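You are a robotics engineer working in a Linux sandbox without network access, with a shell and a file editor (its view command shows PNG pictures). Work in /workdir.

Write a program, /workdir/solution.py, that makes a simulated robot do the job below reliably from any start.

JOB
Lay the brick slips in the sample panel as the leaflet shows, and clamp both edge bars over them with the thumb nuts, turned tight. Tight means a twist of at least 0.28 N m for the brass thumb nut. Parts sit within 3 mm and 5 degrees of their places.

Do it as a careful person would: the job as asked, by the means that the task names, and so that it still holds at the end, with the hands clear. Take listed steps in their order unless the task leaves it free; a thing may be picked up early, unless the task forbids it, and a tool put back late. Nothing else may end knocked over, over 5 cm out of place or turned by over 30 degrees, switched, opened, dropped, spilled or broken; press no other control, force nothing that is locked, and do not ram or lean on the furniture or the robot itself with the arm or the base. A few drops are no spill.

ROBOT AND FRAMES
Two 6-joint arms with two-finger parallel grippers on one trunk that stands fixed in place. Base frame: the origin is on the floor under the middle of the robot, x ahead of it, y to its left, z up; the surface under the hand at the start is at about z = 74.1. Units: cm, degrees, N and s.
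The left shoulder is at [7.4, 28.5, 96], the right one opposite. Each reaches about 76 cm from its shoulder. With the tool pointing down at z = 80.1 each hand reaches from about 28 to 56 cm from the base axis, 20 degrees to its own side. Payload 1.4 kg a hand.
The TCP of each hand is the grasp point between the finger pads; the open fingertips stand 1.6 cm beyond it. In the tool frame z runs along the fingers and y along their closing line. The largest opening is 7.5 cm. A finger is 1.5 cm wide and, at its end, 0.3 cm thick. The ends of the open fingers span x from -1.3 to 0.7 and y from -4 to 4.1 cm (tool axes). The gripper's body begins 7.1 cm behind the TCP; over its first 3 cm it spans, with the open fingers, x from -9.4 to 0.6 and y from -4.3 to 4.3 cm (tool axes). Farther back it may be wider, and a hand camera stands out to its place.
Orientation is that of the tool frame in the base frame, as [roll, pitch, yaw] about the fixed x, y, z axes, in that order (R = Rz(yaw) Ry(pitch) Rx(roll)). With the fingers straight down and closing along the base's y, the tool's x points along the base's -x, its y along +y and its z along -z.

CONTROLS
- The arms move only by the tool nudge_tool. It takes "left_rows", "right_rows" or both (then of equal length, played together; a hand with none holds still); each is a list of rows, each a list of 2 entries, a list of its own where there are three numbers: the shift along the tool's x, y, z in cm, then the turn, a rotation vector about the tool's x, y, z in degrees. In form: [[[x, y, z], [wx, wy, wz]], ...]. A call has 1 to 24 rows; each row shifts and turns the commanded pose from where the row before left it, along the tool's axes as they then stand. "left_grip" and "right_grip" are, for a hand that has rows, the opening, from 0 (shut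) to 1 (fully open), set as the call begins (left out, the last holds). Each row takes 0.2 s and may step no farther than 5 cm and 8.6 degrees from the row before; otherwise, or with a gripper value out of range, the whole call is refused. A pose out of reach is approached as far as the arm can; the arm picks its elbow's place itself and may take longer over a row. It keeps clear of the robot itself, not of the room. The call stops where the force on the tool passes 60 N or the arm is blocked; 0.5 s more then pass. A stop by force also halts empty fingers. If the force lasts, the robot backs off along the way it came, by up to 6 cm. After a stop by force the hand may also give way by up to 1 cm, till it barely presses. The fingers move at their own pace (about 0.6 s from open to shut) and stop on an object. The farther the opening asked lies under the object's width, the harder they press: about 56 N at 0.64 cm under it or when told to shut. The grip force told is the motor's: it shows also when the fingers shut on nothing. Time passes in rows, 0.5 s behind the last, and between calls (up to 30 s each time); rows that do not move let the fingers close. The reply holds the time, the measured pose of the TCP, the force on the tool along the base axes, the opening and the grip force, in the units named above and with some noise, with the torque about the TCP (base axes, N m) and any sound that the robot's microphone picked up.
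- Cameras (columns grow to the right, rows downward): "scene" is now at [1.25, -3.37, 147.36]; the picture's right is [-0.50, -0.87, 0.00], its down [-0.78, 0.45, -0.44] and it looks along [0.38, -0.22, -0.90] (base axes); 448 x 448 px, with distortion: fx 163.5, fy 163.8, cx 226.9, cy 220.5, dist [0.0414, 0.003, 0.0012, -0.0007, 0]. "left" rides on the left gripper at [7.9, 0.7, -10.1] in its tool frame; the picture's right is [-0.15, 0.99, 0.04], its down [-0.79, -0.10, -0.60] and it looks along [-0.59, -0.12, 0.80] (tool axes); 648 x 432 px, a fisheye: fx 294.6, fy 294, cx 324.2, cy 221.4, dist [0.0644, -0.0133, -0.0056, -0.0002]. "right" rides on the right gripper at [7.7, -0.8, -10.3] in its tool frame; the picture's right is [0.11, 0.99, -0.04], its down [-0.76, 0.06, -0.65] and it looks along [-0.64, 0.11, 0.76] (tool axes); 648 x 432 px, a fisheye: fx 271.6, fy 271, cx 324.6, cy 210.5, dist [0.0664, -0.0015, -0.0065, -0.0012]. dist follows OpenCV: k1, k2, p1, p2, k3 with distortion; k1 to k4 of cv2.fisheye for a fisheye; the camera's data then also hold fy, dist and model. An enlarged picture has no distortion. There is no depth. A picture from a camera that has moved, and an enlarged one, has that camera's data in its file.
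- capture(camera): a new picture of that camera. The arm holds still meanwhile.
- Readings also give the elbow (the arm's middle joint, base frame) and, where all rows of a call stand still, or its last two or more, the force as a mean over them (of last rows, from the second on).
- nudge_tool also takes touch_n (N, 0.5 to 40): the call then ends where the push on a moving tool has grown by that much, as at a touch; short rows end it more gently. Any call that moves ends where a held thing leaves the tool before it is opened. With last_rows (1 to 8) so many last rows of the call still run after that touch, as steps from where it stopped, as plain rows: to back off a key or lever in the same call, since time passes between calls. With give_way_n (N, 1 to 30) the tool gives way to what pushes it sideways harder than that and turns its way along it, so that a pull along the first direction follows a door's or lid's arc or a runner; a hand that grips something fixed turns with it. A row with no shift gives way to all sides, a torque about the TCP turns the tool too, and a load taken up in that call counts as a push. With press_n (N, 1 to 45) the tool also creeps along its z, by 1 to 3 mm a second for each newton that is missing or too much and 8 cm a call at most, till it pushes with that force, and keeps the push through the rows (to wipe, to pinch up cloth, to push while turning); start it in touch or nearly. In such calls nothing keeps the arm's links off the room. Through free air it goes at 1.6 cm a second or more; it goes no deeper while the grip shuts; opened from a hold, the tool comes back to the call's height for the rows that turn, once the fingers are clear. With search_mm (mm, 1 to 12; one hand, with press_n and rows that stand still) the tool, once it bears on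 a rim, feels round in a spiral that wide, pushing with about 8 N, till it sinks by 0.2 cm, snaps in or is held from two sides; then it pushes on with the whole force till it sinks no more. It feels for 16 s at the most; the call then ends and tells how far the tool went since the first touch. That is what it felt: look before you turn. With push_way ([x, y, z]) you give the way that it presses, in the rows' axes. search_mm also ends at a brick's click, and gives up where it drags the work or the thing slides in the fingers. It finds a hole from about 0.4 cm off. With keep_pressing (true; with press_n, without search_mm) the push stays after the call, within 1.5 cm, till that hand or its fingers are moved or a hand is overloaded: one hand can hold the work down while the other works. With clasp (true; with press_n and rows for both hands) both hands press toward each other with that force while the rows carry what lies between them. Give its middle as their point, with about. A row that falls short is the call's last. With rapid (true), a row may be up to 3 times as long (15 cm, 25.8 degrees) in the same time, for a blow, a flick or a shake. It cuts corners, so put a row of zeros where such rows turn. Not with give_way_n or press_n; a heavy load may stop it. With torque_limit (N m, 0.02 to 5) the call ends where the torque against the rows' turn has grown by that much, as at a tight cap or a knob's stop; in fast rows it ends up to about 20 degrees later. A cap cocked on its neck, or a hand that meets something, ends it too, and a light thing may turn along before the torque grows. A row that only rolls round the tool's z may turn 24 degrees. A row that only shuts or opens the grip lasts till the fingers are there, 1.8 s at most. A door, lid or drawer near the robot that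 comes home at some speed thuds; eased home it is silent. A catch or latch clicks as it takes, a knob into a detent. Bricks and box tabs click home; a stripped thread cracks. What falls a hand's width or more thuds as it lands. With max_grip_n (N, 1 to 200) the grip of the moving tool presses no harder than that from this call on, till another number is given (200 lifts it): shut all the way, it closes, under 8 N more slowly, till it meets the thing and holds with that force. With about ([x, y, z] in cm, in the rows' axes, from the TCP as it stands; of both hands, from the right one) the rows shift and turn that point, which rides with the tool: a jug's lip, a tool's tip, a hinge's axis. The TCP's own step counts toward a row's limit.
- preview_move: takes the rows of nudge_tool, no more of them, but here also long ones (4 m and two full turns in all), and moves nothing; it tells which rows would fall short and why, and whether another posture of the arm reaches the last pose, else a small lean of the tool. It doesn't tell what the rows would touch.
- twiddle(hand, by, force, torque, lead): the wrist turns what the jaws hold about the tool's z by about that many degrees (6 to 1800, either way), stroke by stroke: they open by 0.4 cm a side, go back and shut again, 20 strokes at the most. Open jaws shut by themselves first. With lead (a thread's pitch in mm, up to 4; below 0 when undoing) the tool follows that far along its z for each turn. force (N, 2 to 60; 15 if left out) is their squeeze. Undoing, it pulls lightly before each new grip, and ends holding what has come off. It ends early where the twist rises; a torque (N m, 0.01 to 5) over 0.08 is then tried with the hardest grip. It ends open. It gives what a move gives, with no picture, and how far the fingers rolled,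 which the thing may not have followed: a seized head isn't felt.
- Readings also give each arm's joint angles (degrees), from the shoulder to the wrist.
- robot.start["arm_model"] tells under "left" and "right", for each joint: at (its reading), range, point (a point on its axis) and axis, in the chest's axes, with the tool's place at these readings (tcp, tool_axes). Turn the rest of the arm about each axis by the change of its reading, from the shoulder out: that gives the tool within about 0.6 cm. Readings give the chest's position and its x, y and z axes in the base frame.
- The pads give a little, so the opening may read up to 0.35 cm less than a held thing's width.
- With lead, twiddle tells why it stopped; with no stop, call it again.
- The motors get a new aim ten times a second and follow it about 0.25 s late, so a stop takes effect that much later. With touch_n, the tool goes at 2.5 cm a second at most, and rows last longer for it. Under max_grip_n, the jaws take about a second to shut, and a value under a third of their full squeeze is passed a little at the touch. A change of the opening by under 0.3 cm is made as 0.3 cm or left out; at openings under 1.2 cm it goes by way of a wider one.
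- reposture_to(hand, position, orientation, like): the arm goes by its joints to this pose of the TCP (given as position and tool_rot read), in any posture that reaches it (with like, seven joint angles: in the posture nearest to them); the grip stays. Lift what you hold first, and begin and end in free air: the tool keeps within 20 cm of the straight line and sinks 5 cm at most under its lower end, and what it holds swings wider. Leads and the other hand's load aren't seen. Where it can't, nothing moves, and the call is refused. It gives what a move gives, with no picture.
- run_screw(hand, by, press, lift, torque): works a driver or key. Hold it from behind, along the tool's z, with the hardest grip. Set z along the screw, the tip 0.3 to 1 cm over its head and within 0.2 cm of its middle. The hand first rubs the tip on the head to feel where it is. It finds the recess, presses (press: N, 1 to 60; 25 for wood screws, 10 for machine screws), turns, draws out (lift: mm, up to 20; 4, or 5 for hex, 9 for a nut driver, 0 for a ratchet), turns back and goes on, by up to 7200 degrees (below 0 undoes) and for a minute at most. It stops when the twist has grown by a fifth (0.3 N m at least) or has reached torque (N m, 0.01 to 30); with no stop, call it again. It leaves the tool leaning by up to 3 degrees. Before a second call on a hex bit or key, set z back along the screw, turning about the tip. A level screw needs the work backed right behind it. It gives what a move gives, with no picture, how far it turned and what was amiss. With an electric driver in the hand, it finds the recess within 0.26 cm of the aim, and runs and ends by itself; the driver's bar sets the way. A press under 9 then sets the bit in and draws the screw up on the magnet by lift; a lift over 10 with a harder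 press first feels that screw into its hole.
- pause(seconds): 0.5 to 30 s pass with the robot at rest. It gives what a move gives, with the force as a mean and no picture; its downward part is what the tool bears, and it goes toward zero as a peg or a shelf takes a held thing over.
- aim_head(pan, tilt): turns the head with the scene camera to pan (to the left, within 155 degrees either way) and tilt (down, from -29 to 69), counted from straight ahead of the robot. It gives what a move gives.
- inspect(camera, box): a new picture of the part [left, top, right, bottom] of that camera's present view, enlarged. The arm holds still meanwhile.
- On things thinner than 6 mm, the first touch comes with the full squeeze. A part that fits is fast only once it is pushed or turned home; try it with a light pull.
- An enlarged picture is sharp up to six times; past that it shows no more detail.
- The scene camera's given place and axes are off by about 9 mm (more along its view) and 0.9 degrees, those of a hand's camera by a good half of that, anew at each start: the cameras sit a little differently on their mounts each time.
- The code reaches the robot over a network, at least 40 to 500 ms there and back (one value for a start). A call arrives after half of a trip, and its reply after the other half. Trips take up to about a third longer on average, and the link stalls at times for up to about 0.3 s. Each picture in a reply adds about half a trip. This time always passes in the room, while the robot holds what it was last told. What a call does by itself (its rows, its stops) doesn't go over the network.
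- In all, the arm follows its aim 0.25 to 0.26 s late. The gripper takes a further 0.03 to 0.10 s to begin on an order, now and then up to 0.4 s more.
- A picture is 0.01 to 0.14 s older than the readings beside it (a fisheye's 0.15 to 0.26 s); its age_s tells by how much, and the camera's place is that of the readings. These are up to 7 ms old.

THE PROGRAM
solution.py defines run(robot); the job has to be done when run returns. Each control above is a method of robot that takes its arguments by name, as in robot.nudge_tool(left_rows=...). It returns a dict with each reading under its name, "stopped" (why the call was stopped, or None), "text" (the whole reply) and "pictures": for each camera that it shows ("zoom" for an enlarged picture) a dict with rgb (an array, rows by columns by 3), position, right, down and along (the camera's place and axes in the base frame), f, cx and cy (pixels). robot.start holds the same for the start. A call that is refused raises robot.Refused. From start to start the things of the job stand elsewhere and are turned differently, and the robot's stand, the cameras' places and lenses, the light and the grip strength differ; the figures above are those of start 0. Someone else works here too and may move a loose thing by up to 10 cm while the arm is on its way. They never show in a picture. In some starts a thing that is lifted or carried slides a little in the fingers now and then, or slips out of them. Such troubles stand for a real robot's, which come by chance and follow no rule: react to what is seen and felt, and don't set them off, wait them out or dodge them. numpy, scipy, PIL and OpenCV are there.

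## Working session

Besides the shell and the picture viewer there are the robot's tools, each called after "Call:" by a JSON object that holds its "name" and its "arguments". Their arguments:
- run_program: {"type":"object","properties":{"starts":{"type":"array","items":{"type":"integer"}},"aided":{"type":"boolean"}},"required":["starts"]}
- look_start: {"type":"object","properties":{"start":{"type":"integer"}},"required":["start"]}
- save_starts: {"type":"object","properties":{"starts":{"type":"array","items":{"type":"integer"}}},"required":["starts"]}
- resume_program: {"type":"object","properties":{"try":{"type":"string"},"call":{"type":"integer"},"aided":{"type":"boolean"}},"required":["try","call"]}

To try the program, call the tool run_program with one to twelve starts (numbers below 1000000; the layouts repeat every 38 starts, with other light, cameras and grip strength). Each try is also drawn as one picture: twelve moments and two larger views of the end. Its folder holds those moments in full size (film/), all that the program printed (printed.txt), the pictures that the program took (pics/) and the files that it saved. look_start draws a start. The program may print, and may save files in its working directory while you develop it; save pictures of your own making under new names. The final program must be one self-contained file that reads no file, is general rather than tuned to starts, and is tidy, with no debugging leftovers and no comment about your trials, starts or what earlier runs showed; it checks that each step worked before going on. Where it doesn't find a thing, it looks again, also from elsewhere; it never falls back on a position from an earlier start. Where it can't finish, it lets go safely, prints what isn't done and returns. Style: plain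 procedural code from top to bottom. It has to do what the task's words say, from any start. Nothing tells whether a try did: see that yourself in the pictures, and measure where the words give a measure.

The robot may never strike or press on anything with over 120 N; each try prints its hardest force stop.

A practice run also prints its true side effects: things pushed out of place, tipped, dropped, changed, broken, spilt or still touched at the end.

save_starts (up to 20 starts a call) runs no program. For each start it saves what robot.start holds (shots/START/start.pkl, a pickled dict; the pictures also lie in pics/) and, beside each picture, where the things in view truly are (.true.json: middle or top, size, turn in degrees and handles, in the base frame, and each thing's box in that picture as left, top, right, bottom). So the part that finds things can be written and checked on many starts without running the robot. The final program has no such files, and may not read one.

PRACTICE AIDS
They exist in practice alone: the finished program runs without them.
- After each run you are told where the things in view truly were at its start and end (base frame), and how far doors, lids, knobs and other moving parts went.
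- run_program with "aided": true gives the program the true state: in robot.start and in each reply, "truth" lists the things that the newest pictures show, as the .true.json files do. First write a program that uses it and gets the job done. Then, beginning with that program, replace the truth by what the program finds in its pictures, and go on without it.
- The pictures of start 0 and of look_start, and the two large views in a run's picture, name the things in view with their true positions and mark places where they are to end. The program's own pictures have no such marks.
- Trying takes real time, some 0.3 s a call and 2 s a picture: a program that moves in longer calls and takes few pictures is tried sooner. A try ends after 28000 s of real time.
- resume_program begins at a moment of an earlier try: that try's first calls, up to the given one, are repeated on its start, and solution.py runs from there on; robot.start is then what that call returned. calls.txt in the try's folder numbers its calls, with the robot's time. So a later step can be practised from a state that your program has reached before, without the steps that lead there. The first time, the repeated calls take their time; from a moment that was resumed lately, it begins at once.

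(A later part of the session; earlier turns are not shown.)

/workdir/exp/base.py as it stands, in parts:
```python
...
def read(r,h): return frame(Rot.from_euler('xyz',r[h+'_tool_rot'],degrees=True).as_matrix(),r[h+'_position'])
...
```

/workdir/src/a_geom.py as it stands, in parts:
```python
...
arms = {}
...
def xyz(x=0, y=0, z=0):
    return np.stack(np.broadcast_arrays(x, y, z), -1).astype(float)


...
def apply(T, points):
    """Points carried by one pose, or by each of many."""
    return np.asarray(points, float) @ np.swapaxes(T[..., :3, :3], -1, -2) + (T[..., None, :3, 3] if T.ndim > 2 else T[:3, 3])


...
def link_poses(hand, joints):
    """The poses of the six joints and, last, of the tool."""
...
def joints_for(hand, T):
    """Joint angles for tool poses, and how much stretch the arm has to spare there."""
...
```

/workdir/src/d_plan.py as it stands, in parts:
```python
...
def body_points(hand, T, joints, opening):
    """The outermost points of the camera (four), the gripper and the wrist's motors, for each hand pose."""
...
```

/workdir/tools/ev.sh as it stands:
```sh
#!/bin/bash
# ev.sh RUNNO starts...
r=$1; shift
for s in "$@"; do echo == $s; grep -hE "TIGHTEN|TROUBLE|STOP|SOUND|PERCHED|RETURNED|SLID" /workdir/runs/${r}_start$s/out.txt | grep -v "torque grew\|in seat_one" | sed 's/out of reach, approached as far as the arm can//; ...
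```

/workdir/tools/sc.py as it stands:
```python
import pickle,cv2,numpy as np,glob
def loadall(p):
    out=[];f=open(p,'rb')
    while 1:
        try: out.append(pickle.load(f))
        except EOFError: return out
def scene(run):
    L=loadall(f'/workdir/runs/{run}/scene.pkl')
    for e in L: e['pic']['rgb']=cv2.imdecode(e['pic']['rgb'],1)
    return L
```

```bash
cd /workdir && cat src/b_vision.py src/c_survey.py
```

```text
# ---------------------------------------------------------------- pictures

# How the picture is expected to change across an edge, outward, in the channels of channels().
ANY, DARKER, SHADED, LIGHTER, COLDER = (0, 0, 0), (-1, 0, 0), (-1, 0.5, 0), (1, 0, 0), (0, -1, -0.5)


def channels(rgb):
    """Log brightness, red against blue, and red against green."""
    log = np.log(cv2.GaussianBlur(rgb.astype(np.float32), (0, 0), 0.7) + 30)
    return np.dstack([log @ np.float32([0.3, 0.55, 0.15]), log[..., 0] - log[..., 2], 1.5 * (log[..., 0] - log[..., 1])])


def prepared(picture):
    """A picture with its camera's stated pose, its channels and a mask of the usable pixels."""
    camera = pose(picture["position"])
    camera[:3, :3] = Rotation.from_matrix(np.transpose([picture["right"], picture["down"], picture["along"]])).as_matrix()
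    return dict(picture, camera=camera, channels=channels(picture["rgb"]), usable=np.ones(picture["rgb"].shape[:2], np.uint8))


def project(picture, points):
    """The pixels at which points of the room are seen."""
    x, y, z = np.moveaxis(apply(inv(picture["camera"]), points), -1, 0)
    if picture.get("model") == "fisheye":
        radius = np.hypot(x, y) + 1e-9
        angle = np.minimum(np.arctan2(radius, z), 1.45)
        gain = angle * np.polyval([*picture["dist"][3::-1], 1], angle ** 2) / radius
    else:
        gain = 1 / np.maximum(z, 1e-3)
    return np.stack([picture["cx"] + picture["f"] * gain * x, picture["cy"] + picture.get("fy", picture["f"]) * gain * y], -1)


def sample(image, pixels):
    """An image's values at a two-dimensional array of pixels; zero outside."""
    return cv2.remap(image, pixels.astype(np.float32), None, cv2.INTER_LINEAR)


def blot(picture, points, margin):
    """Takes what a convex body hides out of the usable pixels."""
    hull = cv2.convexHull(np.int32(np.round(np.clip(project(picture, points), -3000, 3000))))
    cv2.fillConvexPoly(picture["usable"], hull, 0)
    cv2.polylines(picture["usable"], [hull], True, 0, 2 * margin + 1)


# ---------------------------------------------------------------- edge models
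# A model is an array with a row for each edge point: its place, the edge's direction, the outward
# direction, the change expected across it, and the group (0 or 1) that it is scored in.

def line(start, end, outward, change, group, spacing=0.6):
    start, end = np.array(start, float), np.array(end, float)
    count = max(1, round(length(end - start) / spacing))
    share = (np.arange(count)[:, None] + 0.5) / count
    rest = np.r_[(end - start) / length(end - start), outward, change, group]
    return np.c_[start + share * (end - start), np.tile(rest, (count, 1))]


def circle(middle, radius, outward, change, group, count):
    angle = np.arange(count) * 2 * np.pi / count
    spoke = xyz(np.cos(angle), np.sin(angle))
    return np.c_[middle + radius * spoke, xyz(-np.sin(angle), np.cos(angle)), outward * spoke,
                 np.tile(np.r_[change, group], (count, 1))]


def box_edges(kind, eye, outline=ANY, with_foot=False):
    """The top edges of a box. A side that faces the eye shows in shade, and may show its foot."""
    box, rows = corners(kind), []
    for i in range(4):
        start, end, spacing = box[4 + i], box[4 + (i + 1) % 4], 0.35 if i % 2 else 0.6
        outward = np.cross(end - start, (0, 0, 1)) / length(end - start)
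        facing = (eye - start) @ outward / abs(eye[2] - start[2])
        rows.append(line(start, end, outward, SHADED if facing > 0.07 else outline, i % 2, spacing))
        if with_foot and facing > 0.18:
            along, rounding = (end - start) / length(end - start), 0.035 * (xyz(z=1) - outward)
            rows += [line(box[i] + rounding, box[(i + 1) % 4] + rounding, outward, ANY, i % 2, 2 * spacing),
                     line(box[i], start, -along, ANY, 1 - i % 2, 0.15 / min(facing, 0.7)),
                     line(box[(i + 1) % 4], end, along, ANY, 1 - i % 2, 0.15 / min(facing, 0.7))]
    return np.vstack(rows)


def nut_edges(eye):
    """The outline of a nut's knurled head, and its hole."""
    radius, _, height = size_of("thumb nut") * [0.5, 0.5, 1]
    toward = xyz(*eye[:2]) / length(eye[:2])
    top, foot = circle((0, 0, height), 0.93 * radius, 1, ANY, 0, 28), circle((0, 0, 0.4 * height), 0.95 * radius, 1, ANY, 0, 20)
    rows = [top[top[:, 6:9] @ toward < 0], foot[foot[:, 6:9] @ toward > 0], circle((0, 0, height), 0.3 * radius, -1, DARKER, 1, 14)]
    for way in (-1, 1):
        out = way * np.cross(toward, (0, 0, 1))
        rows.append(line(0.97 * radius * out + (0, 0, 0.4 * height), 0.97 * radius * out + (0, 0, 0.9 * height), out, ANY, 0, 0.3))
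    return np.vstack(rows)


def part_edges(kind, eye, loose):
    if kind == "thumb nut":
        return nut_edges(eye)
    rows, scale = [box_edges(kind, eye, ANY, loose)], world["scale"]
    if kind == "edge bar":
        rows += [circle(xyz(x, 0, 0.95) * scale, radius * scale, -1, ANY, 1, 10)
                 for x, radius in ((-7, 0.39), (0, 0.49), (7, 0.39))]
    return np.vstack(rows)


def carried(edges, T):
    turned = [edges[:, i:i + 3] @ T[:3, :3].T for i in (3, 6)]
    return np.c_[apply(T, edges[:, :3]), turned[0], turned[1], edges[:, 9:]]


def unhidden(edges, eye, solids):
    """The edge points that none of the solids, given as (kind, pose), hides from the eye."""
    for kind, T in solids:
        start, box = apply(inv(T), eye), corners(kind, 0.12)
        way = apply(inv(T), edges[:, :3]) - start + 1e-9
        low, high = (box[0] - start) / way, (box[6] + (0, 0, 0.1) - start) / way
        enter, leave = np.minimum(low, high).max(1), np.maximum(low, high).min(1)
        edges = edges[(enter > leave) | (enter > 1) | (leave < 0)]
    return edges


def panel_solids():
    """The rails and the parts that are in place, in the panel's frame."""
    rails = [("rail", pose((way * RAIL_X * world["scale"], 0, 0))) for way in (-1, 1)]
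    return rails + [(SEATS[seat][0], T) for seat, T in world["seated"].items()]


def panel_edges(eye):
    """The edges of the panel as far as it is built."""
    scale, rows = world["scale"], []
    for seat, (kind, place, _) in enumerate(SEATS[:8]):
        rim = corners(kind, POCKET_PLAY * scale)[:4] + xyz(*place[:2], POCKET_RIM) * scale
        for i in range(4):
            start, end = rim[i], rim[(i + 1) % 4]
            inward = np.cross((0, 0, 1), end - start) / length(end - start)
            if seat not in world["seated"] and (eye - start) @ inward > -0.8 * (eye[2] - start[2]):
                rows.append(line(start, end, inward, DARKER, i % 2, 0.7 if i % 2 else 1.2))
    border = box_edges("panel", eye)
    rows.append(border[border[:, 12] == 0][::2])
    solids = panel_solids()
    rows = [unhidden(np.vstack(rows), eye, solids)]
    for i, (kind, T) in enumerate(solids):
        if kind != "thumb nut":
            edges = carried(box_edges(kind, apply(inv(T), eye), COLDER if kind == "rail" else ANY), T)
            edges[:, 12] = np.abs(edges[:, 4]) > 0.7
            rows.append(unhidden(edges[::2] if kind == "rail" else edges, eye, solids[:i] + solids[i + 1:]))
    return np.vstack(rows)


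def finger_edges(_eye):
    """The outline of the open fingers, in the tool's frame."""
    outer = [(0.7, 3.95, 0.98), (0.7, 4.11, 0.04), (0.7, 4.3, -1), (0.7, 4.6, -2.05), (0.7, 5.03, -3.09), (0.7, 5.48, -4.14)]
    inner = [(-0.88, 3.75, 0.8), (-1.9, 3.75, -0.4), (-2.51, 3.75, -1.4), (-3.08, 3.75, -2.4), (-3.82, 3.75, -3.4)]
    tip = [(0.33, 4.0, 1.62), (0.33, 4.08, 1.62)]
    rows = []
    for mirror in ((1, -1, 1), (1, 1, 1)):
        for points, outward, spacing in ((outer, (0, 1, 0), 0.3), (inner, (0, -1, 0), 0.4), (tip, (0, 0, 1), 0.02)):
            points = np.multiply(points, mirror)
            rows += [line(a, b, np.multiply(outward, mirror), LIGHTER, mirror[1] > 0, spacing) for a, b in zip(points, points[1:])]
    return np.vstack(rows)


# ---------------------------------------------------------------- fitting a model to a picture

def edge_pixels(picture, T, edges, pivot):
    """Each edge point's pixel, its outward normal there, and how far along that normal it goes
    for each cm and degree that the model moves about the pivot."""
    pixels = project(picture, apply(T, edges[:, :3]))
    rate = np.stack([(project(picture, apply(T, edges[:, :3] + 1e-3 * axis)) - pixels) / 1e-3 for axis in np.eye(3)], -1)
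    along = np.einsum("nij,nj->ni", rate, edges[:, 3:6])
    normal = along[:, ::-1] * [1, -1] / (length(along)[:, None] + 1e-9)
    normal *= np.sign(np.einsum("ni,nij,nj->n", normal, rate, edges[:, 6:9]))[:, None]
    shift = np.einsum("ni,nij->nj", normal, rate)
    return pixels, normal, np.c_[shift, np.radians(np.cross(edges[:, :3] - pivot, shift))]


def edges_near(picture, pixels, normal, change, reach, tint):
    """Offsets and strengths of the strongest image edges along each normal, and where the
    search line is in view."""
    steps = np.arange(-reach - 2, reach + 3)
    track = pixels[:, None] + steps[:, None] * normal[:, None]
    beside = normal[:, None, ::-1] * [1.5, -1.5]
    profile = sum(sample(picture["channels"], track + i * beside) for i in (-1, 0, 1))
    slope = (profile[:, 2:] - profile[:, :-2]) / 6
    agreement = (slope * change[:, None]).sum(2)
    size = np.where(change[:, :1] != 0, np.maximum(agreement, 0), length(slope) * np.where(agreement >= 0, 1, 0.2))
    usable = (sample(picture["usable"], track - beside) & sample(picture["usable"], track + beside)) > 0
    usable = usable[:, :-4] & usable[:, 4:]
    before, here, after = size[:, :-2], size[:, 1:-1], size[:, 2:]
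    peak = (here > before) & (here >= after) & usable
    strength = peak * here ** 2 / (here ** 2 + 0.012 ** 2) * (0.6 + 0.4 * here / (here + 0.05))
    if tint is not None:
        strength *= 0.1 + 0.9 / (1 + (length(profile[:, :-4, 1:] / 3 - tint) / 0.2) ** 6)
    offset = np.where(peak, steps[2:-2] + 0.5 * (before - after) / np.minimum(before - 2 * here + after, -1e-9), 1e3)
    best = np.argsort(-strength, 1)[:, :6]
    return np.take_along_axis(offset, best, 1), np.take_along_axis(strength, best, 1), usable


def search_step(rate, offset, strength, so_far, width):
    """A narrowing random search for the move that lays the most model points on image edges."""
    random = np.random.default_rng(0)
    moves, step, spread = np.zeros((1, 6)), 1.2 * width, length(rate)
    grid = np.arange(-64, 65, dtype=np.float32)
    while step * np.median(spread) > 1:
        moves = np.r_[moves, moves[random.integers(len(moves), size=1000)] + step * random.normal(size=(1000, 6))]
        slack = np.maximum(0.6 * step * spread, 2.4)[:, None, None]
        worth = (strength[:, None] * np.maximum(0, 1 - np.abs(grid[:, None] - offset[:, None]) / slack)).max(2)
        cell = np.clip(moves @ rate.T + 64.5, 0, 128).astype(int) + len(grid) * np.arange(len(rate))
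        score = worth.ravel()[cell].mean(1) - 0.002 * ((moves + so_far) ** 2).sum(1)
        moves, step = moves[np.argsort(-score)[:30]], 0.55 * step
    return moves[0]


def fit(picture, guess, model, spread, pivot=(0, 0, 0), tint=None):
    """Lays an edge model on a picture. model(eye) gives its edges, and spread how far the guess
    may be off along and about its own axes; tint is the colour to be found inside the edges. Gives
    the pose and a score from 0 to 1: the share of the edges in view that were found, in the worse
    of the two groups."""
    pivot, spread = np.array(pivot, float), np.array(spread, float)
    move, T = np.zeros(6), guess
    for width, slacks in ((1, (4, 3)), (0.3, (3, 2, 1.5)), (0.08, (2, 1.5)), (0, (1.5, 1, 1)), (0, (1, 1))):
        edges = model(apply(inv(T), picture["camera"][:3, 3]))
        if len(edges) < 8:
            return guess, 0.0
        pixels, normal, rate = edge_pixels(picture, T, edges, pivot)
        rate = rate * spread
        reach = int(4 + width * min(56, 3 * np.percentile(length(rate), 90)))
        offset, strength, usable = edges_near(picture, pixels, normal, edges[:, 9:12], reach, tint)
        keep = usable.any(1)
        if keep.sum() < 8:
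            return guess, 0.0
        rate, offset, strength = rate[keep], offset[keep], strength[keep]
        step, rows = search_step(rate, offset, strength, move, width), np.arange(len(rate))
        for slack in slacks:
            miss = offset - (rate @ step)[:, None]
            nearest = (strength * np.exp(-0.5 * (miss / (slack + 0.5)) ** 2)).argmax(1)
            miss = miss[rows, nearest]
            weight = strength[rows, nearest] * np.exp(-0.5 * (miss / slack) ** 2)
            step = step + np.linalg.solve(rate.T @ (rate * weight[:, None]) + np.eye(6), rate.T @ (weight * miss) - move - step)
        move = move + step
        T = guess @ pose(pivot + (move * spread)[:3], (move * spread)[3:]) @ pose(-pivot)
    in_view, group = usable[keep, reach], edges[keep, 12]
    return T, min(weight[in_view & (group == i)].sum() / max((in_view & (group == i)).sum(), 6) for i in (0, 1))


def top_pixels(picture, kind, T):
    face = corners(kind)[6] * xyz(*np.meshgrid(np.linspace(-0.9, 0.9, 15), np.linspace(-0.8, 0.8, 7)), 1)
    return project(picture, apply(T, face))


def top_colour(picture, kind, T):
    """The median of the channels over a part's top."""
    pixels = top_pixels(picture, kind, T)
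    seen = sample(picture["channels"], pixels)[sample(picture["usable"], pixels) > 0]
    return np.median(seen, 0) if len(seen) else np.zeros(3)


def fit_part(picture, kind, guess, spread, pivot=None, loose=True):
    tint = top_colour(picture, kind, guess)[1:]
    if kind == "thumb nut":
        tint, spread = None, np.minimum(spread, (9, 9, 9, 0.5, 0.5, 0))
    pivot = xyz(z=size_of(kind)[2]) if pivot is None else pivot
    return fit(picture, guess, lambda eye: part_edges(kind, eye, loose), spread, pivot, tint)


# ---------------------------------------------------------------- finding things

FAR_ABOVE = np.array([1, 0, 1e3])
MAP_BORDER = 80
CLUTTER_HEIGHT = 5.5
LOOKS = {"yellow slip": "yellow", "red slip": "red", "half slip": "red", "edge bar": "grey", "thumb nut": "brass"}
# What a part must show at least: its weakest side, its fit, the share of it in view and the share in its colour.
SIGNS = {"yellow slip": (0.03, 0.35, 0.65, 0.9), "red slip": (0.03, 0.35, 0.65, 0.95), "half slip": (0.25, 0.5, 0.75, 0.9),
         "edge bar": (0.03, 0.58, 0.65, 0.7), "thumb nut": (0.03, 0.62, 0.9, 0.15)}


def plan_view(pictures):
    """Joins pictures taken from one place into one that looks straight down. At the height of
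    the parts' tops it has two pixels to each cell of the map."""
    eye, cell, level = pictures[0]["camera"][:3, 3], MAP_CELL / 2, table_height() + 1.4
    points = xyz(*np.indices(2 * np.array(MAP_SHAPE))) * cell + (*MAP_CORNER, level)
    rgb, usable = np.zeros(points.shape, np.uint8), np.zeros(points.shape[:2], np.uint8)
    for picture in pictures:
        pixels = project(picture, points)
        seen = sample(cv2.erode(picture["usable"], disc(2), borderValue=0), pixels) > 0
        rgb[seen], usable[seen] = sample(picture["rgb"], pixels)[seen], 1
    cy, cx = (eye[:2] - MAP_CORNER) / cell
    view = prepared(dict(rgb=rgb, position=eye, right=(0, 1, 0), down=(1, 0, 0), along=(0, 0, -1),
                         f=(eye[2] - level) / cell, cx=cx, cy=cy))
    view["usable"] = cv2.erode(usable, disc(3))
    blot(view, TRUNK, 5)
    return view


def edge_maps(view):
    """Maps of how clear an edge there is, for normals 15 degrees apart."""
    slope, maps = np.stack(np.gradient(view["channels"], axis=(0, 1)), -1), []
    for angle in np.radians(np.arange(0, 180, 15)):
        across, along = length(slope @ (np.cos(angle), np.sin(angle))), length(slope @ (np.sin(angle), -np.cos(angle)))
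        clear = np.where(view["usable"], across ** 2 / (across ** 2 + 4 * along ** 2 + 0.02 ** 2), 0.2)
        maps.append(np.pad(cv2.GaussianBlur(np.float32(clear), (0, 0), 1.2)[::2, ::2], MAP_BORDER))
    return maps


def best_places(maps, edges, turns, where=True, least=0.0):
    """Tries a flat edge model all over the map. Gives the poses where it matches, the best first.
    Even the weakest of its four sides has to be clearer than least."""
    best, best_turn = np.zeros((2, *MAP_SHAPE))
    normals = np.degrees(np.arctan2(edges[:, 7], edges[:, 6]))
    sides = np.round(normals / 90).astype(int) % 4
    for turn in turns:
        clear = np.zeros((4, *MAP_SHAPE), np.float32)
        cells = np.round(apply(pose(turn=(0, 0, turn)), edges[:, :3]) / MAP_CELL).astype(int) + MAP_BORDER
        for (x, y, _), normal, side in zip(cells, normals, sides):
            clear[side] += maps[round((normal + turn) / 15) % 12][x:x + MAP_SHAPE[0], y:y + MAP_SHAPE[1]]
        clear /= np.bincount(sides)[:, None, None]
        score = clear.mean(0) * (clear.min(0) > least) * where
        best, best_turn = np.maximum(best, score), np.where(score > best, turn, best_turn)
    peak = (best == cv2.dilate(best, disc(5))) & (best > 0)
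    return pose(xyz(*map_points()[peak].T, table_height()), xyz(z=best_turn[peak]))[np.argsort(-best[peak])]


def head_view(robot):
    """The table as the head camera sees it, from a row of enlarged pictures."""
    lens, pictures = robot.start["pictures"]["scene"], []
    width = int(0.84 * lens["f"])
    top = int(lens["cy"] - 0.42 * width)
    for left in np.linspace(0, lens["rgb"].shape[1] - width, 4).astype(int).tolist():
        picture = prepared(robot.inspect(camera="scene", box=[left, top, left + width, top + width])["pictures"]["zoom"])
        pictures.append(dict(picture, camera=world["head error"] @ picture["camera"]))
    return plan_view(pictures)


def on_map(view, image):
    """What an image of the view shows at each cell of the table top."""
    return sample(np.float32(image), project(view, xyz(*np.moveaxis(map_points(), -1, 0), table_height())))


def table_colour(view):
    bare = (on_map(view, view["usable"]) > 0.9) & world["table"] & (world["room"] > 2)
    if bare.sum() < 100:
        raise Trouble("the table is not in sight")
    return np.percentile(on_map(view, view["channels"])[bare], 40, axis=0)


def colours(view):
    """The view's channels against the grey of the panel, whatever the camera's colour cast."""
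    return cv2.GaussianBlur(view["channels"], (0, 0), 1) - table_colour(view) + world["table tint"]


def has_colour(kind, colour):
    light, warm, red = np.moveaxis(colour, -1, 0)
    if LOOKS[kind] == "grey":
        return (light < 0) & (np.hypot(warm + 0.04, 1.5 * (red + 0.01)) < 0.1)
    if LOOKS[kind] == "red":
        return (red > 0.07) & (red > 0.62 * warm)
    return (warm > 0.06) & (red < 0.62 * warm)


def guess_panel(maps):
    return best_places(maps, panel_edges(FAR_ABOVE)[::3], np.arange(-180, 0, 2))[0]


def set_scale(scale):
    """A larger kit lies farther from the head camera."""
    world["panel"][:3, 3] = world["head"] + (world["panel"][:3, 3] - world["head"]) * scale / world["scale"]
    world.update({"scale": scale, "table height": world["panel"][2, 3]})


def find_panel(robot):
    """Finds the panel. That it lies level gives the error of the head camera's axes, and the
    table's rough height gives a rough scale."""
    view = head_view(robot)
    maps, eye, fits = edge_maps(view), view["camera"][:3, 3], []
    for world["scale"] in np.arange(0.88, 1.16, 0.03):
        fits.append((*fit(view, guess_panel(maps), panel_edges, (0.7, 0.7, 1.5, 0.7, 0.7, 1)), world["scale"]))
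    panel, score, world["scale"] = max(fits, key=lambda found: found[1])
    if score < 0.4:
        raise Trouble("the panel is not in sight")
    world["table tint"] = table_colour(view) - top_colour(view, "panel", panel)
    error = pose(eye, np.degrees(np.cross(panel[:3, 2], (0, 0, 1)))) @ pose(-eye)
    world.update({"panel": error @ panel, "head": eye, "head error": error})
    set_scale(world["scale"] * (eye[2] - table_height()) / (eye[2] - world["panel"][2, 3]))


def find_leaflets(view):
    """The standing leaflets, each as the four corners of its foot and the two of its ridge."""
    colour, tint = on_map(view, colours(view)), world["table tint"][1:]
    paper = (length(colour[..., 1:] - 0.17 * tint) < 0.36 * length(tint)) & (colour[..., 0] > -0.25)
    paper &= (on_map(view, view["usable"]) > 0.9) & ~map_patch(apply(world["panel"], corners("panel", 1.2)))
    leaflets = []
    for outline in cv2.findContours(cv2.morphologyEx(np.uint8(paper), cv2.MORPH_OPEN, np.ones((3, 3))), cv2.RETR_EXTERNAL, cv2.CHAIN_APPROX_SIMPLE)[0]:
        hull = MAP_CORNER + MAP_CELL * cv2.approxPolyDP(cv2.convexHull(outline), 2.5, True)[:, 0, ::-1]
        if cv2.contourArea(outline) * MAP_CELL ** 2 > 80 and hull[:, 0].min() > 35:
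            sides = np.roll(hull, -1, 0) - hull
            front = np.argmax(sides[:, 1] - 2 * np.abs(sides[:, 0]) - 3 * (hull[:, 0] + sides[:, 0] / 2))
            along = xyz(*sides[front]) / length(sides[front])
            back = np.cross(along, (0, 0, 1)) * np.clip(length(sides[front]), 38, 50)
            profile = np.array([0 * back, 0.46 * back, 0.23 * back + xyz(z=0.63 * length(back))])
            leaflets.append(xyz(*hull[front], table_height()) + np.r_[profile, profile + xyz(*sides[front])])
    return leaflets


def share(view, mask, kind, T):
    """How much of a part's top lies on the mask."""
    return sample(np.float32(mask), top_pixels(view, kind, T)).mean()


def footprint(kind, T, margin=0.0):
    return map_patch(apply(T, corners(kind, margin)))


def candidates(view, lenience):
    """What has the outline and the colour of a part, as (score, kind, pose), the best first."""
    maps, colour, found = edge_maps(view), colours(view), []
    near = length(map_points() - world["panel"][:2, 3]) < 70
    for kind in filter(is_missing, KINDS):
        least_clear, least_score, least_seen, least_coloured = SIGNS[kind]
        coloured, edges = has_colour(kind, colour) & (view["usable"] > 0), part_edges(kind, FAR_ABOVE, False)
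        where = near & (cv2.blur(np.float32(coloured), (13, 13))[::2, ::2] > 0.7 * least_coloured)
        for guess in best_places(maps, edges, np.arange(0, 1 if kind == "thumb nut" else 180, 3), where, least_clear)[:16]:
            T, score = fit(view, guess, lambda _: edges, (0.4, 0.4, 0.5, 0, 0, 2 * (kind != "thumb nut")))
            seen = share(view, view["usable"], kind, T)
            if score + lenience > least_score and seen > least_seen and share(view, coloured, kind, T) > least_coloured * seen:
                found.append((score + 0.3 * seen, kind, T))
    return sorted(found, key=lambda candidate: -candidate[0])


def add_part(part):
    """Notes a loose part, if one of its kind is missing and it isn't one that is known already."""
    kind, cells = part["kind"], footprint(part["kind"], part["pose"])
    seated = [footprint(SEATS[seat][0], world["panel"] @ T, 0.6) for seat, T in world["seated"].items() if LOOKS[SEATS[seat][0]] == LOOKS[kind]]
    loose = [footprint(other["kind"], other["pose"]) for other in world["parts"] if LOOKS[other["kind"]] == LOOKS[kind]]
    if is_missing(kind) and all((cells & np.any(known, 0)).sum() < most * cells.sum() for known, most in ((seated, 0.8), (loose, 0.3))):
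        world["parts"].append(part)


def find_parts(view, lenience=0.0):
    """Notes the loose parts in a view. One that lies on the panel is nearer the camera by its height."""
    for _, kind, T in candidates(view, lenience):
        support = np.percentile(panel_heights()[footprint(kind, T, -0.6)], [20, 80]).mean()
        ray = apply(T, xyz(z=size_of(kind)[2])) - view["camera"][:3, 3]
        add_part({"kind": kind, "pose": pose(ray / ray[2] * (table_height() + support - T[2, 3])) @ T, "perched": support > 0})


def map_table(view):
    """Maps the bare table, and as clutter the leaflets and whatever else is not of the kit."""
    colour, tint = colours(view), world["table tint"][1:]
    smooth = length(np.concatenate(np.gradient(colour, axis=(0, 1)), -1)) < 0.02
    seen = on_map(view, view["usable"]) > 0.9
    bare = seen & (on_map(view, smooth & (colour[..., 1:] @ tint > 0.5 * tint @ tint)) > 0.9)
    panel = footprint("panel", world["panel"], 4)
    kit = np.any([footprint(part["kind"], part["pose"], 2.6) for part in world["parts"]] + [panel], 0)
    _, labels = cv2.connectedComponents(cv2.morphologyEx(np.uint8(bare | panel), cv2.MORPH_OPEN, disc(3)))
    top = np.uint8(map_patch(map_points()[labels == map_value(labels, world["panel"][:3, 3])]))
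    things = cv2.morphologyEx(np.uint8(seen & ~bare & ~kit) & cv2.erode(top, disc(5 / MAP_CELL)), cv2.MORPH_OPEN, disc(2))
    world["table"], world["clutter"] = (bare | kit) & (cv2.erode(top, disc(2)) > 0), CLUTTER_HEIGHT * things
    for leaflet in world["leaflets"]:
        rise = leaflet[2] - leaflet[0]
        height = rise[2] * (1 - np.abs((map_points() - leaflet[2, :2]) @ rise[:2]) / (rise[:2] @ rise[:2]))
        world["clutter"] = np.maximum(world["clutter"], map_patch(leaflet) * height)


def survey(robot):
    """Brings all that is known of the table up to date from the head camera. What is hidden from
    it, or still shows its colour, stays where it was."""
    view = head_view(robot)
    guesses = (world["panel"], guess_panel(edge_maps(view)))
    panel, score = max((fit(view, guess, panel_edges, (0.5, 0.5, 0, 0, 0, 1)) for guess in guesses), key=lambda found: found[1])
    if score > 0.3 and not is_within(gap(world["panel"], panel), 0.3, 1, 0.6):
        world["panel"] = panel
    world["leaflets"] = find_leaflets(view)
    for leaflet in world["leaflets"]:
        blot(view, leaflet, 3)
    colour = colours(view)
    possible = {kind: has_colour(kind, colour) | (view["usable"] == 0) for kind in KINDS}

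    def presence(kind, T):
        return share(view, possible[kind], kind, T) / SIGNS[kind][3]

    world["seated"] = {seat: T for seat, T in world["seated"].items() if presence(SEATS[seat][0], world["panel"] @ T) > 0.25}
    known, world["parts"] = world["parts"], []
    find_parts(view)
    for part in known:
        if presence(part["kind"], part["pose"]) > 0.8:
            add_part(part)
    map_table(view)
```

```bash
cd /workdir && tools/ev.sh 038 9 32 6 16 12; cat tools/srch.py; cat tools/simplan.py
```

```text
== 9
[406 t708] SOUND right hand  row 20 (row 20: the arm would meet the robot's body; short by 1.1 cm and 2.0 degrees)
[406 t708] TROUBLE in travel the arm did not arrive
[406 t708] TROUBLE in slide the arm did not arrive
[415 t726] SOUND right hand  row 17 (row 17: the arm would meet the robot's body; short by 0.6 cm and 1.0 degrees)
[415 t726] TROUBLE in travel the arm did not arrive
[415 t726] TROUBLE in slide the arm did not arrive
[424 t744] SOUND right hand  row 18 (row 18: the arm would meet the robot's body; short by 1.0 cm and 1.0 degrees)
[424 t744] TROUBLE in travel the arm did not arrive
[424 t744] TROUBLE in slide the arm did not arrive
[434 t765] SOUND right hand  row 6 (row 6: the arm would meet the robot's body; short by 0.8 cm and 3.0 degrees)
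[434 t765] TROUBLE in travel the arm did not arrive
[434 t765] TROUBLE in slide the arm did not arrive
[443 t785] SOUND right hand  row 9 (row 9: the arm would meet the robot's body; short by 0.4 cm and 2.0 degrees)
[443 t785] TROUBLE in travel the arm did not arrive
[443 t785] TROUBLE in slide the arm did not arrive
[452 t802] SOUND right hand  row 22 (row 22: the arm would meet the robot's body; short by 0.9 cm and 7.0 degrees)
[452 t802] TROUBLE in travel the arm did not arrive
[452 t802] TROUBLE in slide the arm did not arrive
== 32
[120 t262] TROUBLE in seat_load the yellow slip sits badly in the fingers
[201 t400] PERCHED [ 0.21  0.05  0.37  0.   -2.11 -0.09] true [ 0.02 -0.06  0.08  0.  ]
[409 t731] SLID right edge bar 10 [ -0. -12.   0.] [ 19.61 -42.44]
[410 t735] STOP nudge_tool stopped in row 13 (right hand): the arm was blocked (arm near the robot's body)
[410 t735] TROUBLE in travel the arm did not arrive
[410 t735] TROUBLE in pick_up the arm did not arrive
[420 t756] SOUND right hand  row 3 (row 3: the arm would meet the robot's body; short by 1.3 cm and 4.0 degrees)
[420 t756] TROUBLE in travel the arm did not arrive
[420 t756] TROUBLE in pick_up the arm did not arrive
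[429 t775] SOUND right hand  row 19 (row 19: the arm would meet the robot's body; short by 0.5 cm and 1.0 degrees)
[429 t775] TROUBLE in travel the arm did not arrive
[429 t775] TROUBLE in pick_up the arm did not arrive
[431 t777] SOUND right hand  row 2 (row 2: the arm would meet the robot's body; short by 0.3 cm and 0.0 degrees)
[438 t793] SOUND right hand  row 3 (row 3: the arm would meet the robot's body; short by 1.5 cm and 4.0 degrees)
[438 t793] TROUBLE in travel the arm did not arrive
[438 t793] TROUBLE in pick_up the arm did not arrive
[448 t814] SOUND right hand  row 3 (row 3: the arm would meet the robot's body; short by 1.5 cm and 4.0 degrees)
[448 t814] TROUBLE in travel the arm did not arrive
[448 t814] TROUBLE in pick_up the arm did not arrive
[458 t836] SOUND right hand  row 3 (row 3: the arm would meet the robot's body; short by 1.4 cm and 4.0 degrees)
[458 t836] TROUBLE in travel the arm did not arrive
[458 t836] TROUBLE in pick_up the arm did not arrive
== 6
[174 t358] SLID right red slip 9 [ -0. -11.   0.] [ 22.86 -50.75]
[183 t374] SLID right red slip 9 [-0.75 -1.3   0.  ] [ 22.3  -51.57]
[217 t427] PERCHED [-0.02 -0.04  0.33 -7.93  0.01  0.22] true [-0.06  0.05  0.07  0.  ]
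[316 t605] TROUBLE in slide the half slip is not where it was
[334 t644] TROUBLE in slide the half slip is not where it was
[352 t683] TROUBLE in slide the half slip is not where it was
[370 t721] SLID right half slip 10 [-10.96   4.88   0.  ] [ 53.5  -62.04]
[379 t739] SLID right half slip 9 [-4.89  1.04  0.  ] [ 48.82 -61.09]
[411 t789] PERCHED [ 0.07  0.21  0.34  7.94 -0.02  0.38] true [0.07 0.01 0.07 0.  ]
[424 t815] TROUBLE in pick_up the thumb nut is not where it was
[444 t858] STOP nudge_tool stopped in row 6 (right hand): the held thing left the tool
[444 t858] TROUBLE in travel the arm did not arrive
[444 t858] TROUBLE in set_down the arm did not arrive
[476 t928] TROUBLE in slide the half slip is not where it was
[496 t975] TROUBLE in slide the half slip is not where it was
[515 t1022] TROUBLE in slide the half slip is not where it was
[534 t1067] TROUBLE in slide the half slip is not where it was
== 16
[192 t332] PERCHED [ 0.12  0.07  0.37  0.01 -2.18 -0.18] true [-0.06 -0.01  0.02  0.  ]
[379 t604] SLID right half slip 10 [-7.96 -0.84  0.  ] [ 56.01 -31.5 ]
[425 t683] SLID right edge bar 10 [ -0. -12.   0.] [ 21.61 -32.23]
[434 t698] SLID right edge bar 9 [ -0. -12.   0.] [ 21.03 -44.17]
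[470 t757] SLID left edge bar 11 [ 0. 12.  0.] [19.98 17.58]
[480 t776] TROUBLE in slide the edge bar is not where it was
[499 t829] SOUND left hand  row 7 (row 7: the arm would meet the robot's body; short by 0.6 cm and 5.0 degrees)
[499 t829] TROUBLE in travel the arm did not arrive
[499 t829] TROUBLE in search the arm did not arrive
[530 t906] SLID left edge bar 10 [7.05 9.71 0.  ] [29.15 31.98]
[663 t1134] TIGHTEN False 5 0.08499999999999999 0.15
[673 t1146] TIGHTEN False 7 0.08499999999999999 0.19
[683 t1159] TIGHTEN True 7 0.08499999999999999 0.3
[768 t1333] TIGHTEN True 5 0.09 0.6
== 12
[435 t875] STOP nudge_tool stopped in row 7 (right hand): the held thing left the tool
[435 t875] TROUBLE in travel the arm did not arrive
[435 t875] TROUBLE in seat_load the arm did not arrive
[562 t1171] TIGHTEN False 6 0.07500000000000001 0.24
[572 t1186] TIGHTEN False 6 0.07500000000000001 0.23
[587 t1207] TIGHTEN True 11 0.07500000000000001 0.6
[719 t1522] TIGHTEN True 5 0.08 0.58
exec(open('/workdir/tools/sv.py').read())
import json
def loadpic(run,name):
    j=json.load(open(f'/workdir/runs/{run}/pics/{name}.json'));j['rgb']=cv2.imread(f'/workdir/runs/{run}/pics/{name}.png')[...,::-1].copy();return j
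class Fake:
    def __init__(s,p): s.p=p
    def capture(s,camera): return {'pictures':{camera:s.p}}
def restore(run,k):
    n,w,a=states(run)[k];world.clear();world.update(w);arms.update(a);[x.setdefault('barred',[]) for x in a.values()];map_obstacles();return n
def put_arm(run,name):
    s=int(run.split('start')[1]);st=pickle.load(open(f'/workdir/shots/{s}/start.pkl','rb'));h=name.split('_')[1]
    note(h,st);m=inv(arms[h]['read'])@prepared(st['pictures'][h])['camera']
    p=loadpic(run,name);read=prepared(p)['camera']@inv(m);arms[h].update(read=read,joints=joints_for(h,read)[0],opening=7.5,trail=0)
    return h,Fake(p)
def hview(run,name):
    h,r=put_arm(run,name);view=plan_view([look(r,h)])
    rows, columns = np.indices(view["usable"].shape)
    view["usable"][np.hypot(columns - view["cx"], rows - view["cy"]) > 1.4 * view["f"]] = 0
    for leaflet in world["leaflets"]: blot(view, leaflet, 3)
    return view
def dbg(view,kind):
    maps, colour = edge_maps(view), colours(view)
    least_clear, least_score, least_seen, least_coloured = SIGNS[kind]
    coloured, edges = has_colour(kind, colour) & (view["usable"] > 0), part_edges(kind, FAR_ABOVE, False)
    where = (cv2.blur(np.float32(coloured), (13, 13))[::2, ::2] > 0.7 * least_coloured)
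    for guess in best_places(maps, edges, np.arange(0, 1 if kind == "thumb nut" else 180, 3), where, least_clear)[:5]:
        T, score = fit(view, guess, lambda _: edges, (0.4, 0.4, 0.5, 0, 0, 2 * (kind != "thumb nut")))
        seen = share(view, view["usable"], kind, T)
        print('  ',T[:3,3],'%.0f'%heading(T),'score %.2f seen %.2f col %.2f'%(score,seen,share(view, coloured, kind, T)/max(seen,.01)),np.median(sample(colour,top_pixels(view,kind,T)).reshape(-1,3),0))
    im=view['rgb'][...,::-1].copy();im[view['usable']==0]//=2;im2=im.copy();im2[coloured]=(0,255,0)
    c=int(view['cx']);return np.hstack([i[330:80:-1,c+170:c-170:-1] for i in (im,im2)])
exec(open('/workdir/tools/sv.py').read())
_h=open('/workdir/dev/hooks.py').read();_LAST={};exec(_h[_h.index('def true_world'):_h.index('def true_off')])
O=[];C=[0]
_bp=best_plan
def best_plan(p,parts):
    r=_bp(p,parts);C[0]=r[0]
    if p is plan_room: O.append('ROOM')
    return r
def park_all(*a,**k): pass
def pick_up(r,h,part,grip): forget(part);arms[h]['load']=part
def set_down(r,h,t): world['parts'].append(dict(kind=arms[h]['load']['kind'],pose=t));O.append('s%.0f,'%C[0])
def seat_load(r,h,seat,t=None): world['seated'][seat]=seat_pose(seat);O.append('%s%.0f,'%(h[0].upper(),C[0]))
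screw_on=seat_load
def slide(r,h,part,press,shift): part['pose']=pose(shift)@part['pose'];O.append('d%.0f/%.0f,'%(length(shift),C[0]))
for s in map(int,sys.argv[1:]):
    O.clear();t=time.time()
    if s in RUNS:
        tp=setup(s);survey(None)
        for k,T in tp: add_part(dict(kind=k,pose=T))
    else: world.clear();true_world(truth(s))
    world.update(failures=0,chance=np.random.default_rng(0))
    for h in SIDE: arms[h]=dict(errors=np.array([0,0,0,1.25,0,0,.1,.2,1.1,.7+(.8*(s in RUNS)),.1,-.45-.8*(s in RUNS),0,-.6,0,0,0,0,0]),barred=[],mount=pose((8.1,0,-10.5)))
    for kind in KINDS:
        O.append(' '+kind[0].upper()+':')
        try:
            for _ in open_seats(kind): seat_one(None,kind)
        except Trouble as e: O.append('STUCK '+str(e));break
    print(s,''.join(O),'%.0fs'%(time.time()-t),flush=True)
```

```bash
cd /workdir && ls runs/037_start9 runs/039* /tmp/bad.pkl; cat exp/x6.py; ls exp; python3 -c "
import pickle
b=pickle.load(open('/tmp/bad.pkl','rb'));print(len(b),b[0])
p=pickle.load(open('runs/037_start9/probe.pkl','rb'));print(len(p),p[0])"; grep -v SOUND runs/039*/out.txt | head -40
```

```text
/tmp/bad.pkl

runs/037_start9:
calls.txt
film
film.png
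out.txt
pics
printed.txt
probe.pkl
solution.py

runs/039_start32:
calls.txt
film
film.png
out.txt
pics
printed.txt
solution.py

def run(robot):
    robot=Spy(robot)
    h='right';R=tip_pose([32,-42,86])
    for op,J in ((5.4,(-54,12.3,125.5,58.5,85.7,20.2)),(0,(-54,12.3,125.5,58.5,85.7,20.2)),(0,(-35.8,18.6,124.1,69.2,84.1,-70.9))):
        robot.nudge_tool(right_rows=[[[0,0,0],[0,0,0]]]*6,right_grip=op/7.5)
        T0=link_poses(h,np.array(J))[-1];R=T0.copy();R[:3,3]=(28,-42,86)
        robot.reposture_to(hand=h,position=R[:3,3].tolist(),orientation=Rotation.from_matrix(R[:3,:3]).as_euler('xyz',degrees=True).tolist())
        log(op,J,T0[:3].round(2).tolist())
        for z in (89,86,83,80,77):
            row=[]
            for y in (-30,-36,-40,-43,-46,-49):
                bad,good=12,28
                for i in range(6):
                    m=(bad+good)/2;T=T0.copy();T[:3,3]=(m,y,z);M=T.copy();M[0,3]=28
                    if robot.preview_move(right_rows=[[D[:3,3].tolist(),turn_of(D).tolist()] for D in (inv(R)@M,inv(M)@T)])['text'].startswith('every'): good=m
                    else: bad=m
                row.append(good)
            log(z,row)
a1.py
base.py
d1.py
e1.py
e2.py
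e3.py
e4.py
u.py
x0.py
x1.py
x2.py
x3.py
x4.py
x5.py
x6.py
x7.py
x8.py
x9.py
12 (0, array([[  0.56474219,   0.74315599,  -0.35886688,  17.30624772],
       [  0.81710062,  -0.44249511,   0.36951948, -42.61202919],
       [  0.11581378,  -0.50191359,  -0.85712888,  85.34837323],
       [  0.        ,   0.        ,   0.        ,   1.        ]]))
2 [[  0.07538781  -0.83512725  -0.54486618   8.49382572]
 [  0.99526978   0.02944075   0.09258132  -0.81706883]
 [ -0.06127591  -0.54926835   0.83339639 -10.26222311]
 [  0.           0.           0.           1.        ]]
[2 t3] 5.4 (-54, 12.3, 125.5, 58.5, 85.7, 20.2) [[-0.25, 0.96, -0.1, 18.73], [0.93, 0.27, 0.27, -42.83], [0.29, -0.03, -0.96, 85.92]]
[38 t3] 89 [16.5, 13.5, 12.25, 12.25, 12.25, 12.25]
[74 t3] 86 [19.5, 19.5, 19.5, 19.5, 12.25, 12.25]
[110 t3] 83 [20.0, 20.0, 20.0, 19.5, 12.25, 12.25]
[146 t3] 80 [20.75, 20.75, 20.75, 19.5, 12.25, 12.25]
[182 t3] 77 [20.75, 20.75, 20.75, 13.5, 12.25, 12.25]
[184 t32] 0 (-54, 12.3, 125.5, 58.5, 85.7, 20.2) [[-0.25, 0.96, -0.1, 18.73], [0.93, 0.27, 0.27, -42.83], [0.29, -0.03, -0.96, 85.92]]
[220 t32] 89 [15.0, 13.5, 12.25, 12.25, 12.25, 12.25]
[256 t32] 86 [16.75, 16.75, 16.75, 17.0, 12.25, 12.25]
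[292 t32] 83 [17.5, 17.5, 17.25, 17.25, 12.25, 12.25]
[328 t32] 80 [18.0, 18.0, 18.0, 17.0, 12.25, 12.25]
[364 t32] 77 [19.5, 19.5, 19.5, 15.75, 12.25, 12.25]
[366 t62] 0 (-35.8, 18.6, 124.1, 69.2, 84.1, -70.9) [[-0.82, -0.45, -0.37, 17.51], [-0.57, 0.72, 0.39, -41.29], [0.09, 0.53, -0.84, 85.24]]
[402 t62] 89 [12.25, 12.25, 12.25, 12.25, 12.25, 28]
[438 t62] 86 [17.25, 17.5, 17.5, 17.5, 12.25, 12.25]
[474 t62] 83 [17.25, 17.5, 17.5, 17.5, 12.25, 12.25]
[510 t62] 80 [17.0, 17.25, 17.25, 17.25, 12.25, 12.25]
[546 t62] 77 [18.5, 16.25, 16.25, 15.75, 12.25, 12.25]
```

```bash
cd /workdir && cat tools/sv.py | head -30; cat exp/x5.py; python3 -c "
import pickle
p=pickle.load(open('runs/037_start9/probe.pkl','rb'));print(type(p[1]),len(p[1]),p[1][0])"; grep -l probe exp/*
```

```text
import sys,glob,pickle,time
sys.path.insert(0,'/workdir/tools')
from sc import *; from mont import mont; from truth import truth
for f in sorted(glob.glob('/workdir/src/[a-g]_*.py')): exec(compile(open(f).read(),f,'exec'))
heading=lambda T: np.degrees(np.arctan2(T[..., 1, 0], T[..., 0, 0]))
np.set_printoptions(suppress=True,precision=2,linewidth=170)
NAMES = {'yellow brick slip': 'yellow slip', 'red brick slip': 'red slip', 'brown half slip': 'half slip', 'edge bar': 'edge bar', 'brass thumb nut': 'thumb nut'}
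def tpose(t): return pose(t['centre'][:2] + [t['foot_top_z'][0]], (0, 0, t['yaw'] + (90 if t['name'] == 'edge bar' else 0)))
RUNS={}
for r in sorted(glob.glob('/workdir/runs/*/scene.pkl')):
    r=r.split('/')[-2]
    if 33<=int(r[:3])<=35: RUNS[int(r.split('start')[1])]=r
def case(s,k=0):
    L=scene(RUNS[s] if isinstance(s,int) else s)
    tr={}
    for e in L[k:k+(4 if k==0 else 3)]:
        for t in e['truth'] or []:
            if 'centre' in t: tr[(t['name'],tuple(t['centre']))]=t
    return [e['pic'] for e in L[k:k+3]],list(tr.values())
def fresh():
    world.clear();world.update({"scale": 1.0, "table height": 74.1, "parts": [], "seated": {}, "slack": set(), "clutter": np.zeros(MAP_SHAPE),"table": map_points()[...,0]>25});map_obstacles()
def setup(s,k=0):
    global head_view
    import os
    fresh();pics,tr=case(s);world['head error']=np.eye(4)
    head_view=lambda r: plan_view([dict(q,camera=world['head error']@q['camera']) for q in map(prepared,pics)])
    pan=[t for t in tr if t['name']=='sample panel'][0]
    fn=f'/tmp/pan_{s}.pkl'
    if os.path.exists(fn): world.update(pickle.load(open(fn,'rb')))
    else: find_panel(None);pickle.dump(world,open(fn,'wb'))

def run(robot):
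    robot=Spy(robot);out=[];rng=np.random.default_rng(1)
    for h in SIDE:
        arms[h]={"push": np.zeros(3), "drag": np.zeros(6), "errors": np.zeros(len(ERROR_SPREAD)), "play": BASE_PLAY, "load": None};note(h,robot.start)
        arms[h].update(aim=arms[h]["read"], mount=inv(arms[h]["read"]) @ prepared(robot.start["pictures"][h])["camera"])
    h='right';R=tip_pose([38,-40,88])
    for op in (7.5,0):
        robot.nudge_tool(right_rows=[[[0,0,0],[0,0,0]]]*6,right_grip=op/7.5)
        robot.reposture_to(hand=h,position=R[:3,3].tolist(),orientation=Rotation.from_matrix(R[:3,:3]).as_euler('xyz',degrees=True).tolist())
        n=0
        while n<500:
            T=tip_pose([rng.uniform(14,28),rng.uniform(-52,-34) if n%3 else rng.uniform(-34,5),rng.uniform(74,92) if n%2 else 75.5],rng.uniform(-100,100),rng.uniform(-30,30),rng.uniform(-60,60))
            j,sp=joints_for(h,T)
            if np.minimum(j - JOINT_RANGE[:, 0], JOINT_RANGE[:, 1] - j).min()<3 or sp<1: continue
            B=body_points(h,T[None],j[None],op)[0]
            r=(xyz(B[:,0],abs(B[:,1]),B[:,2])-TRUNK_ZONE).max(-1)
            if r[4:].min()<-1.5 or r.min()>2.5: continue
            n+=1
            M=pose((9,0,0))@T;D1=inv(R)@M;D2=inv(M)@T
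            txt=robot.preview_move(right_rows=[[D[:3,3].tolist(),turn_of(D).tolist()] for D in (D1,D2)])['text']
            out.append((op,T,txt))
    pickle.dump((arms[h]['mount'],out),open('probe.pkl','wb'))
<class 'list'> 1000 (7.5, array([[ -0.50042611,   0.8299591 ,   0.24645811,  24.15485055],
       [  0.82175841,   0.54494603,  -0.16657412, -12.7458922 ],
       [ -0.27255607,   0.11917099,  -0.9547311 ,  77.02756975],
       [  0.        ,   0.        ,   0.        ,   1.        ]]), "right hand would fall short: row 2 (row 2: the arm would meet the robot's body; short by 2.0 cm and 0.0 degrees; no clear posture reaches the last pose from here; it does with the tool turned by [3.0, 14.0, -2.0] degrees about the base axes)")
exp/x5.py
```

```bash
cd /workdir && cat > /tmp/tz.py <<'E'
exec(open('/workdir/tools/sv.py').read())
mount,out=pickle.load(open('/workdir/runs/037_start9/probe.pkl','rb'))
h='right';arms[h]=dict(mount=mount)
D=[(op,T,"robot's body" in t) for op,T,t in out if t.startswith('every') or "robot's body" in t]
D+=[(op,T,True) for op,T in pickle.load(open('/tmp/bad.pkl','rb'))]
import re
L=[l for l in open('/workdir/runs/039_start32/out.txt') if 'SOUND' not in l]
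i=0
for op,J in ((5.4,(-54,12.3,125.5,58.5,85.7,20.2)),(0,(-54,12.3,125.5,58.5,85.7,20.2)),(0,(-35.8,18.6,124.1,69.2,84.1,-70.9))):
    T0=link_poses(h,np.array(J))[-1];i+=1
    for z in (89,86,83,80,77):
        row=eval(L[i][L[i].index('] ')+5:]);i+=1
        for y,x in zip((-30,-36,-40,-43,-46,-49),row):
            if x>27: continue
            T=T0.copy();T[:3,3]=(x,y,z);D.append((op,T,False))
            if x>12.3: T=T.copy();T[0,3]-=.25;D.append((op,T,True))
bad=np.array([d[2] for d in D]);print(len(D),bad.sum())
def pts(op,T,dense):
    j=joints_for(h,T)[0]
    B=body_points(h,T[None],j[None],op)[0][4:]
    if dense:
        e=[(x,y,z) for x in (-9.4,.6) for y in (-2,0,2) for z in (-5,-7.3,-11,-15)]+[(x,y,z) for x in (-9.4,-7,-4.4,-2,.6) for y in (-4.3,4.3) for z in (-7.3,-10)]
        B=np.r_[B,apply(T,e)]
    return xyz(B[:,0],abs(B[:,1]),B[:,2])
for dense in (0,1):
    P=np.array([pts(op,T,dense) for op,T,_ in D])
    for Y in (43.2,44,45,46,47,48):
      for X in (16.3,):
        r=(P-(X,Y,94.8)).max(-1).min(-1)
        print(dense,X,Y,'missed',(bad&(r>.3)).sum(),np.sort(r[bad])[::-1][:5],'overcautious',(~bad&(r<.3)).sum(),'of',(~bad).sum())
pickle.dump(D,open('/tmp/D.pkl','wb'))
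E
python3 /tmp/tz.py
```

```text
1007 288
0 16.3 43.2 missed 79 [5.12 4.33 3.95 3.37 3.37] overcautious 140 of 719
0 16.3 44 missed 71 [5.12 4.33 3.95 3.37 3.37] overcautious 158 of 719
0 16.3 45 missed 56 [5.12 4.33 3.95 3.37 3.37] overcautious 188 of 719
0 16.3 46 missed 55 [5.12 4.33 3.95 3.37 3.37] overcautious 225 of 719
0 16.3 47 missed 50 [5.12 4.33 3.95 3.37 3.37] overcautious 238 of 719
0 16.3 48 missed 50 [5.12 4.33 3.95 3.37 3.37] overcautious 255 of 719
1 16.3 43.2 missed 78 [5.12 4.23 3.95 3.37 3.37] overcautious 147 of 719
1 16.3 44 missed 68 [5.12 4.23 3.95 3.37 3.37] overcautious 167 of 719
1 16.3 45 missed 53 [5.12 4.23 3.95 3.37 3.37] overcautious 199 of 719
1 16.3 46 missed 51 [5.12 4.23 3.95 3.37 3.37] overcautious 230 of 719
1 16.3 47 missed 49 [5.12 4.23 3.95 3.37 3.37] overcautious 247 of 719
1 16.3 48 missed 49 [5.12 4.23 3.95 3.37 3.37] overcautious 263 of 719
```

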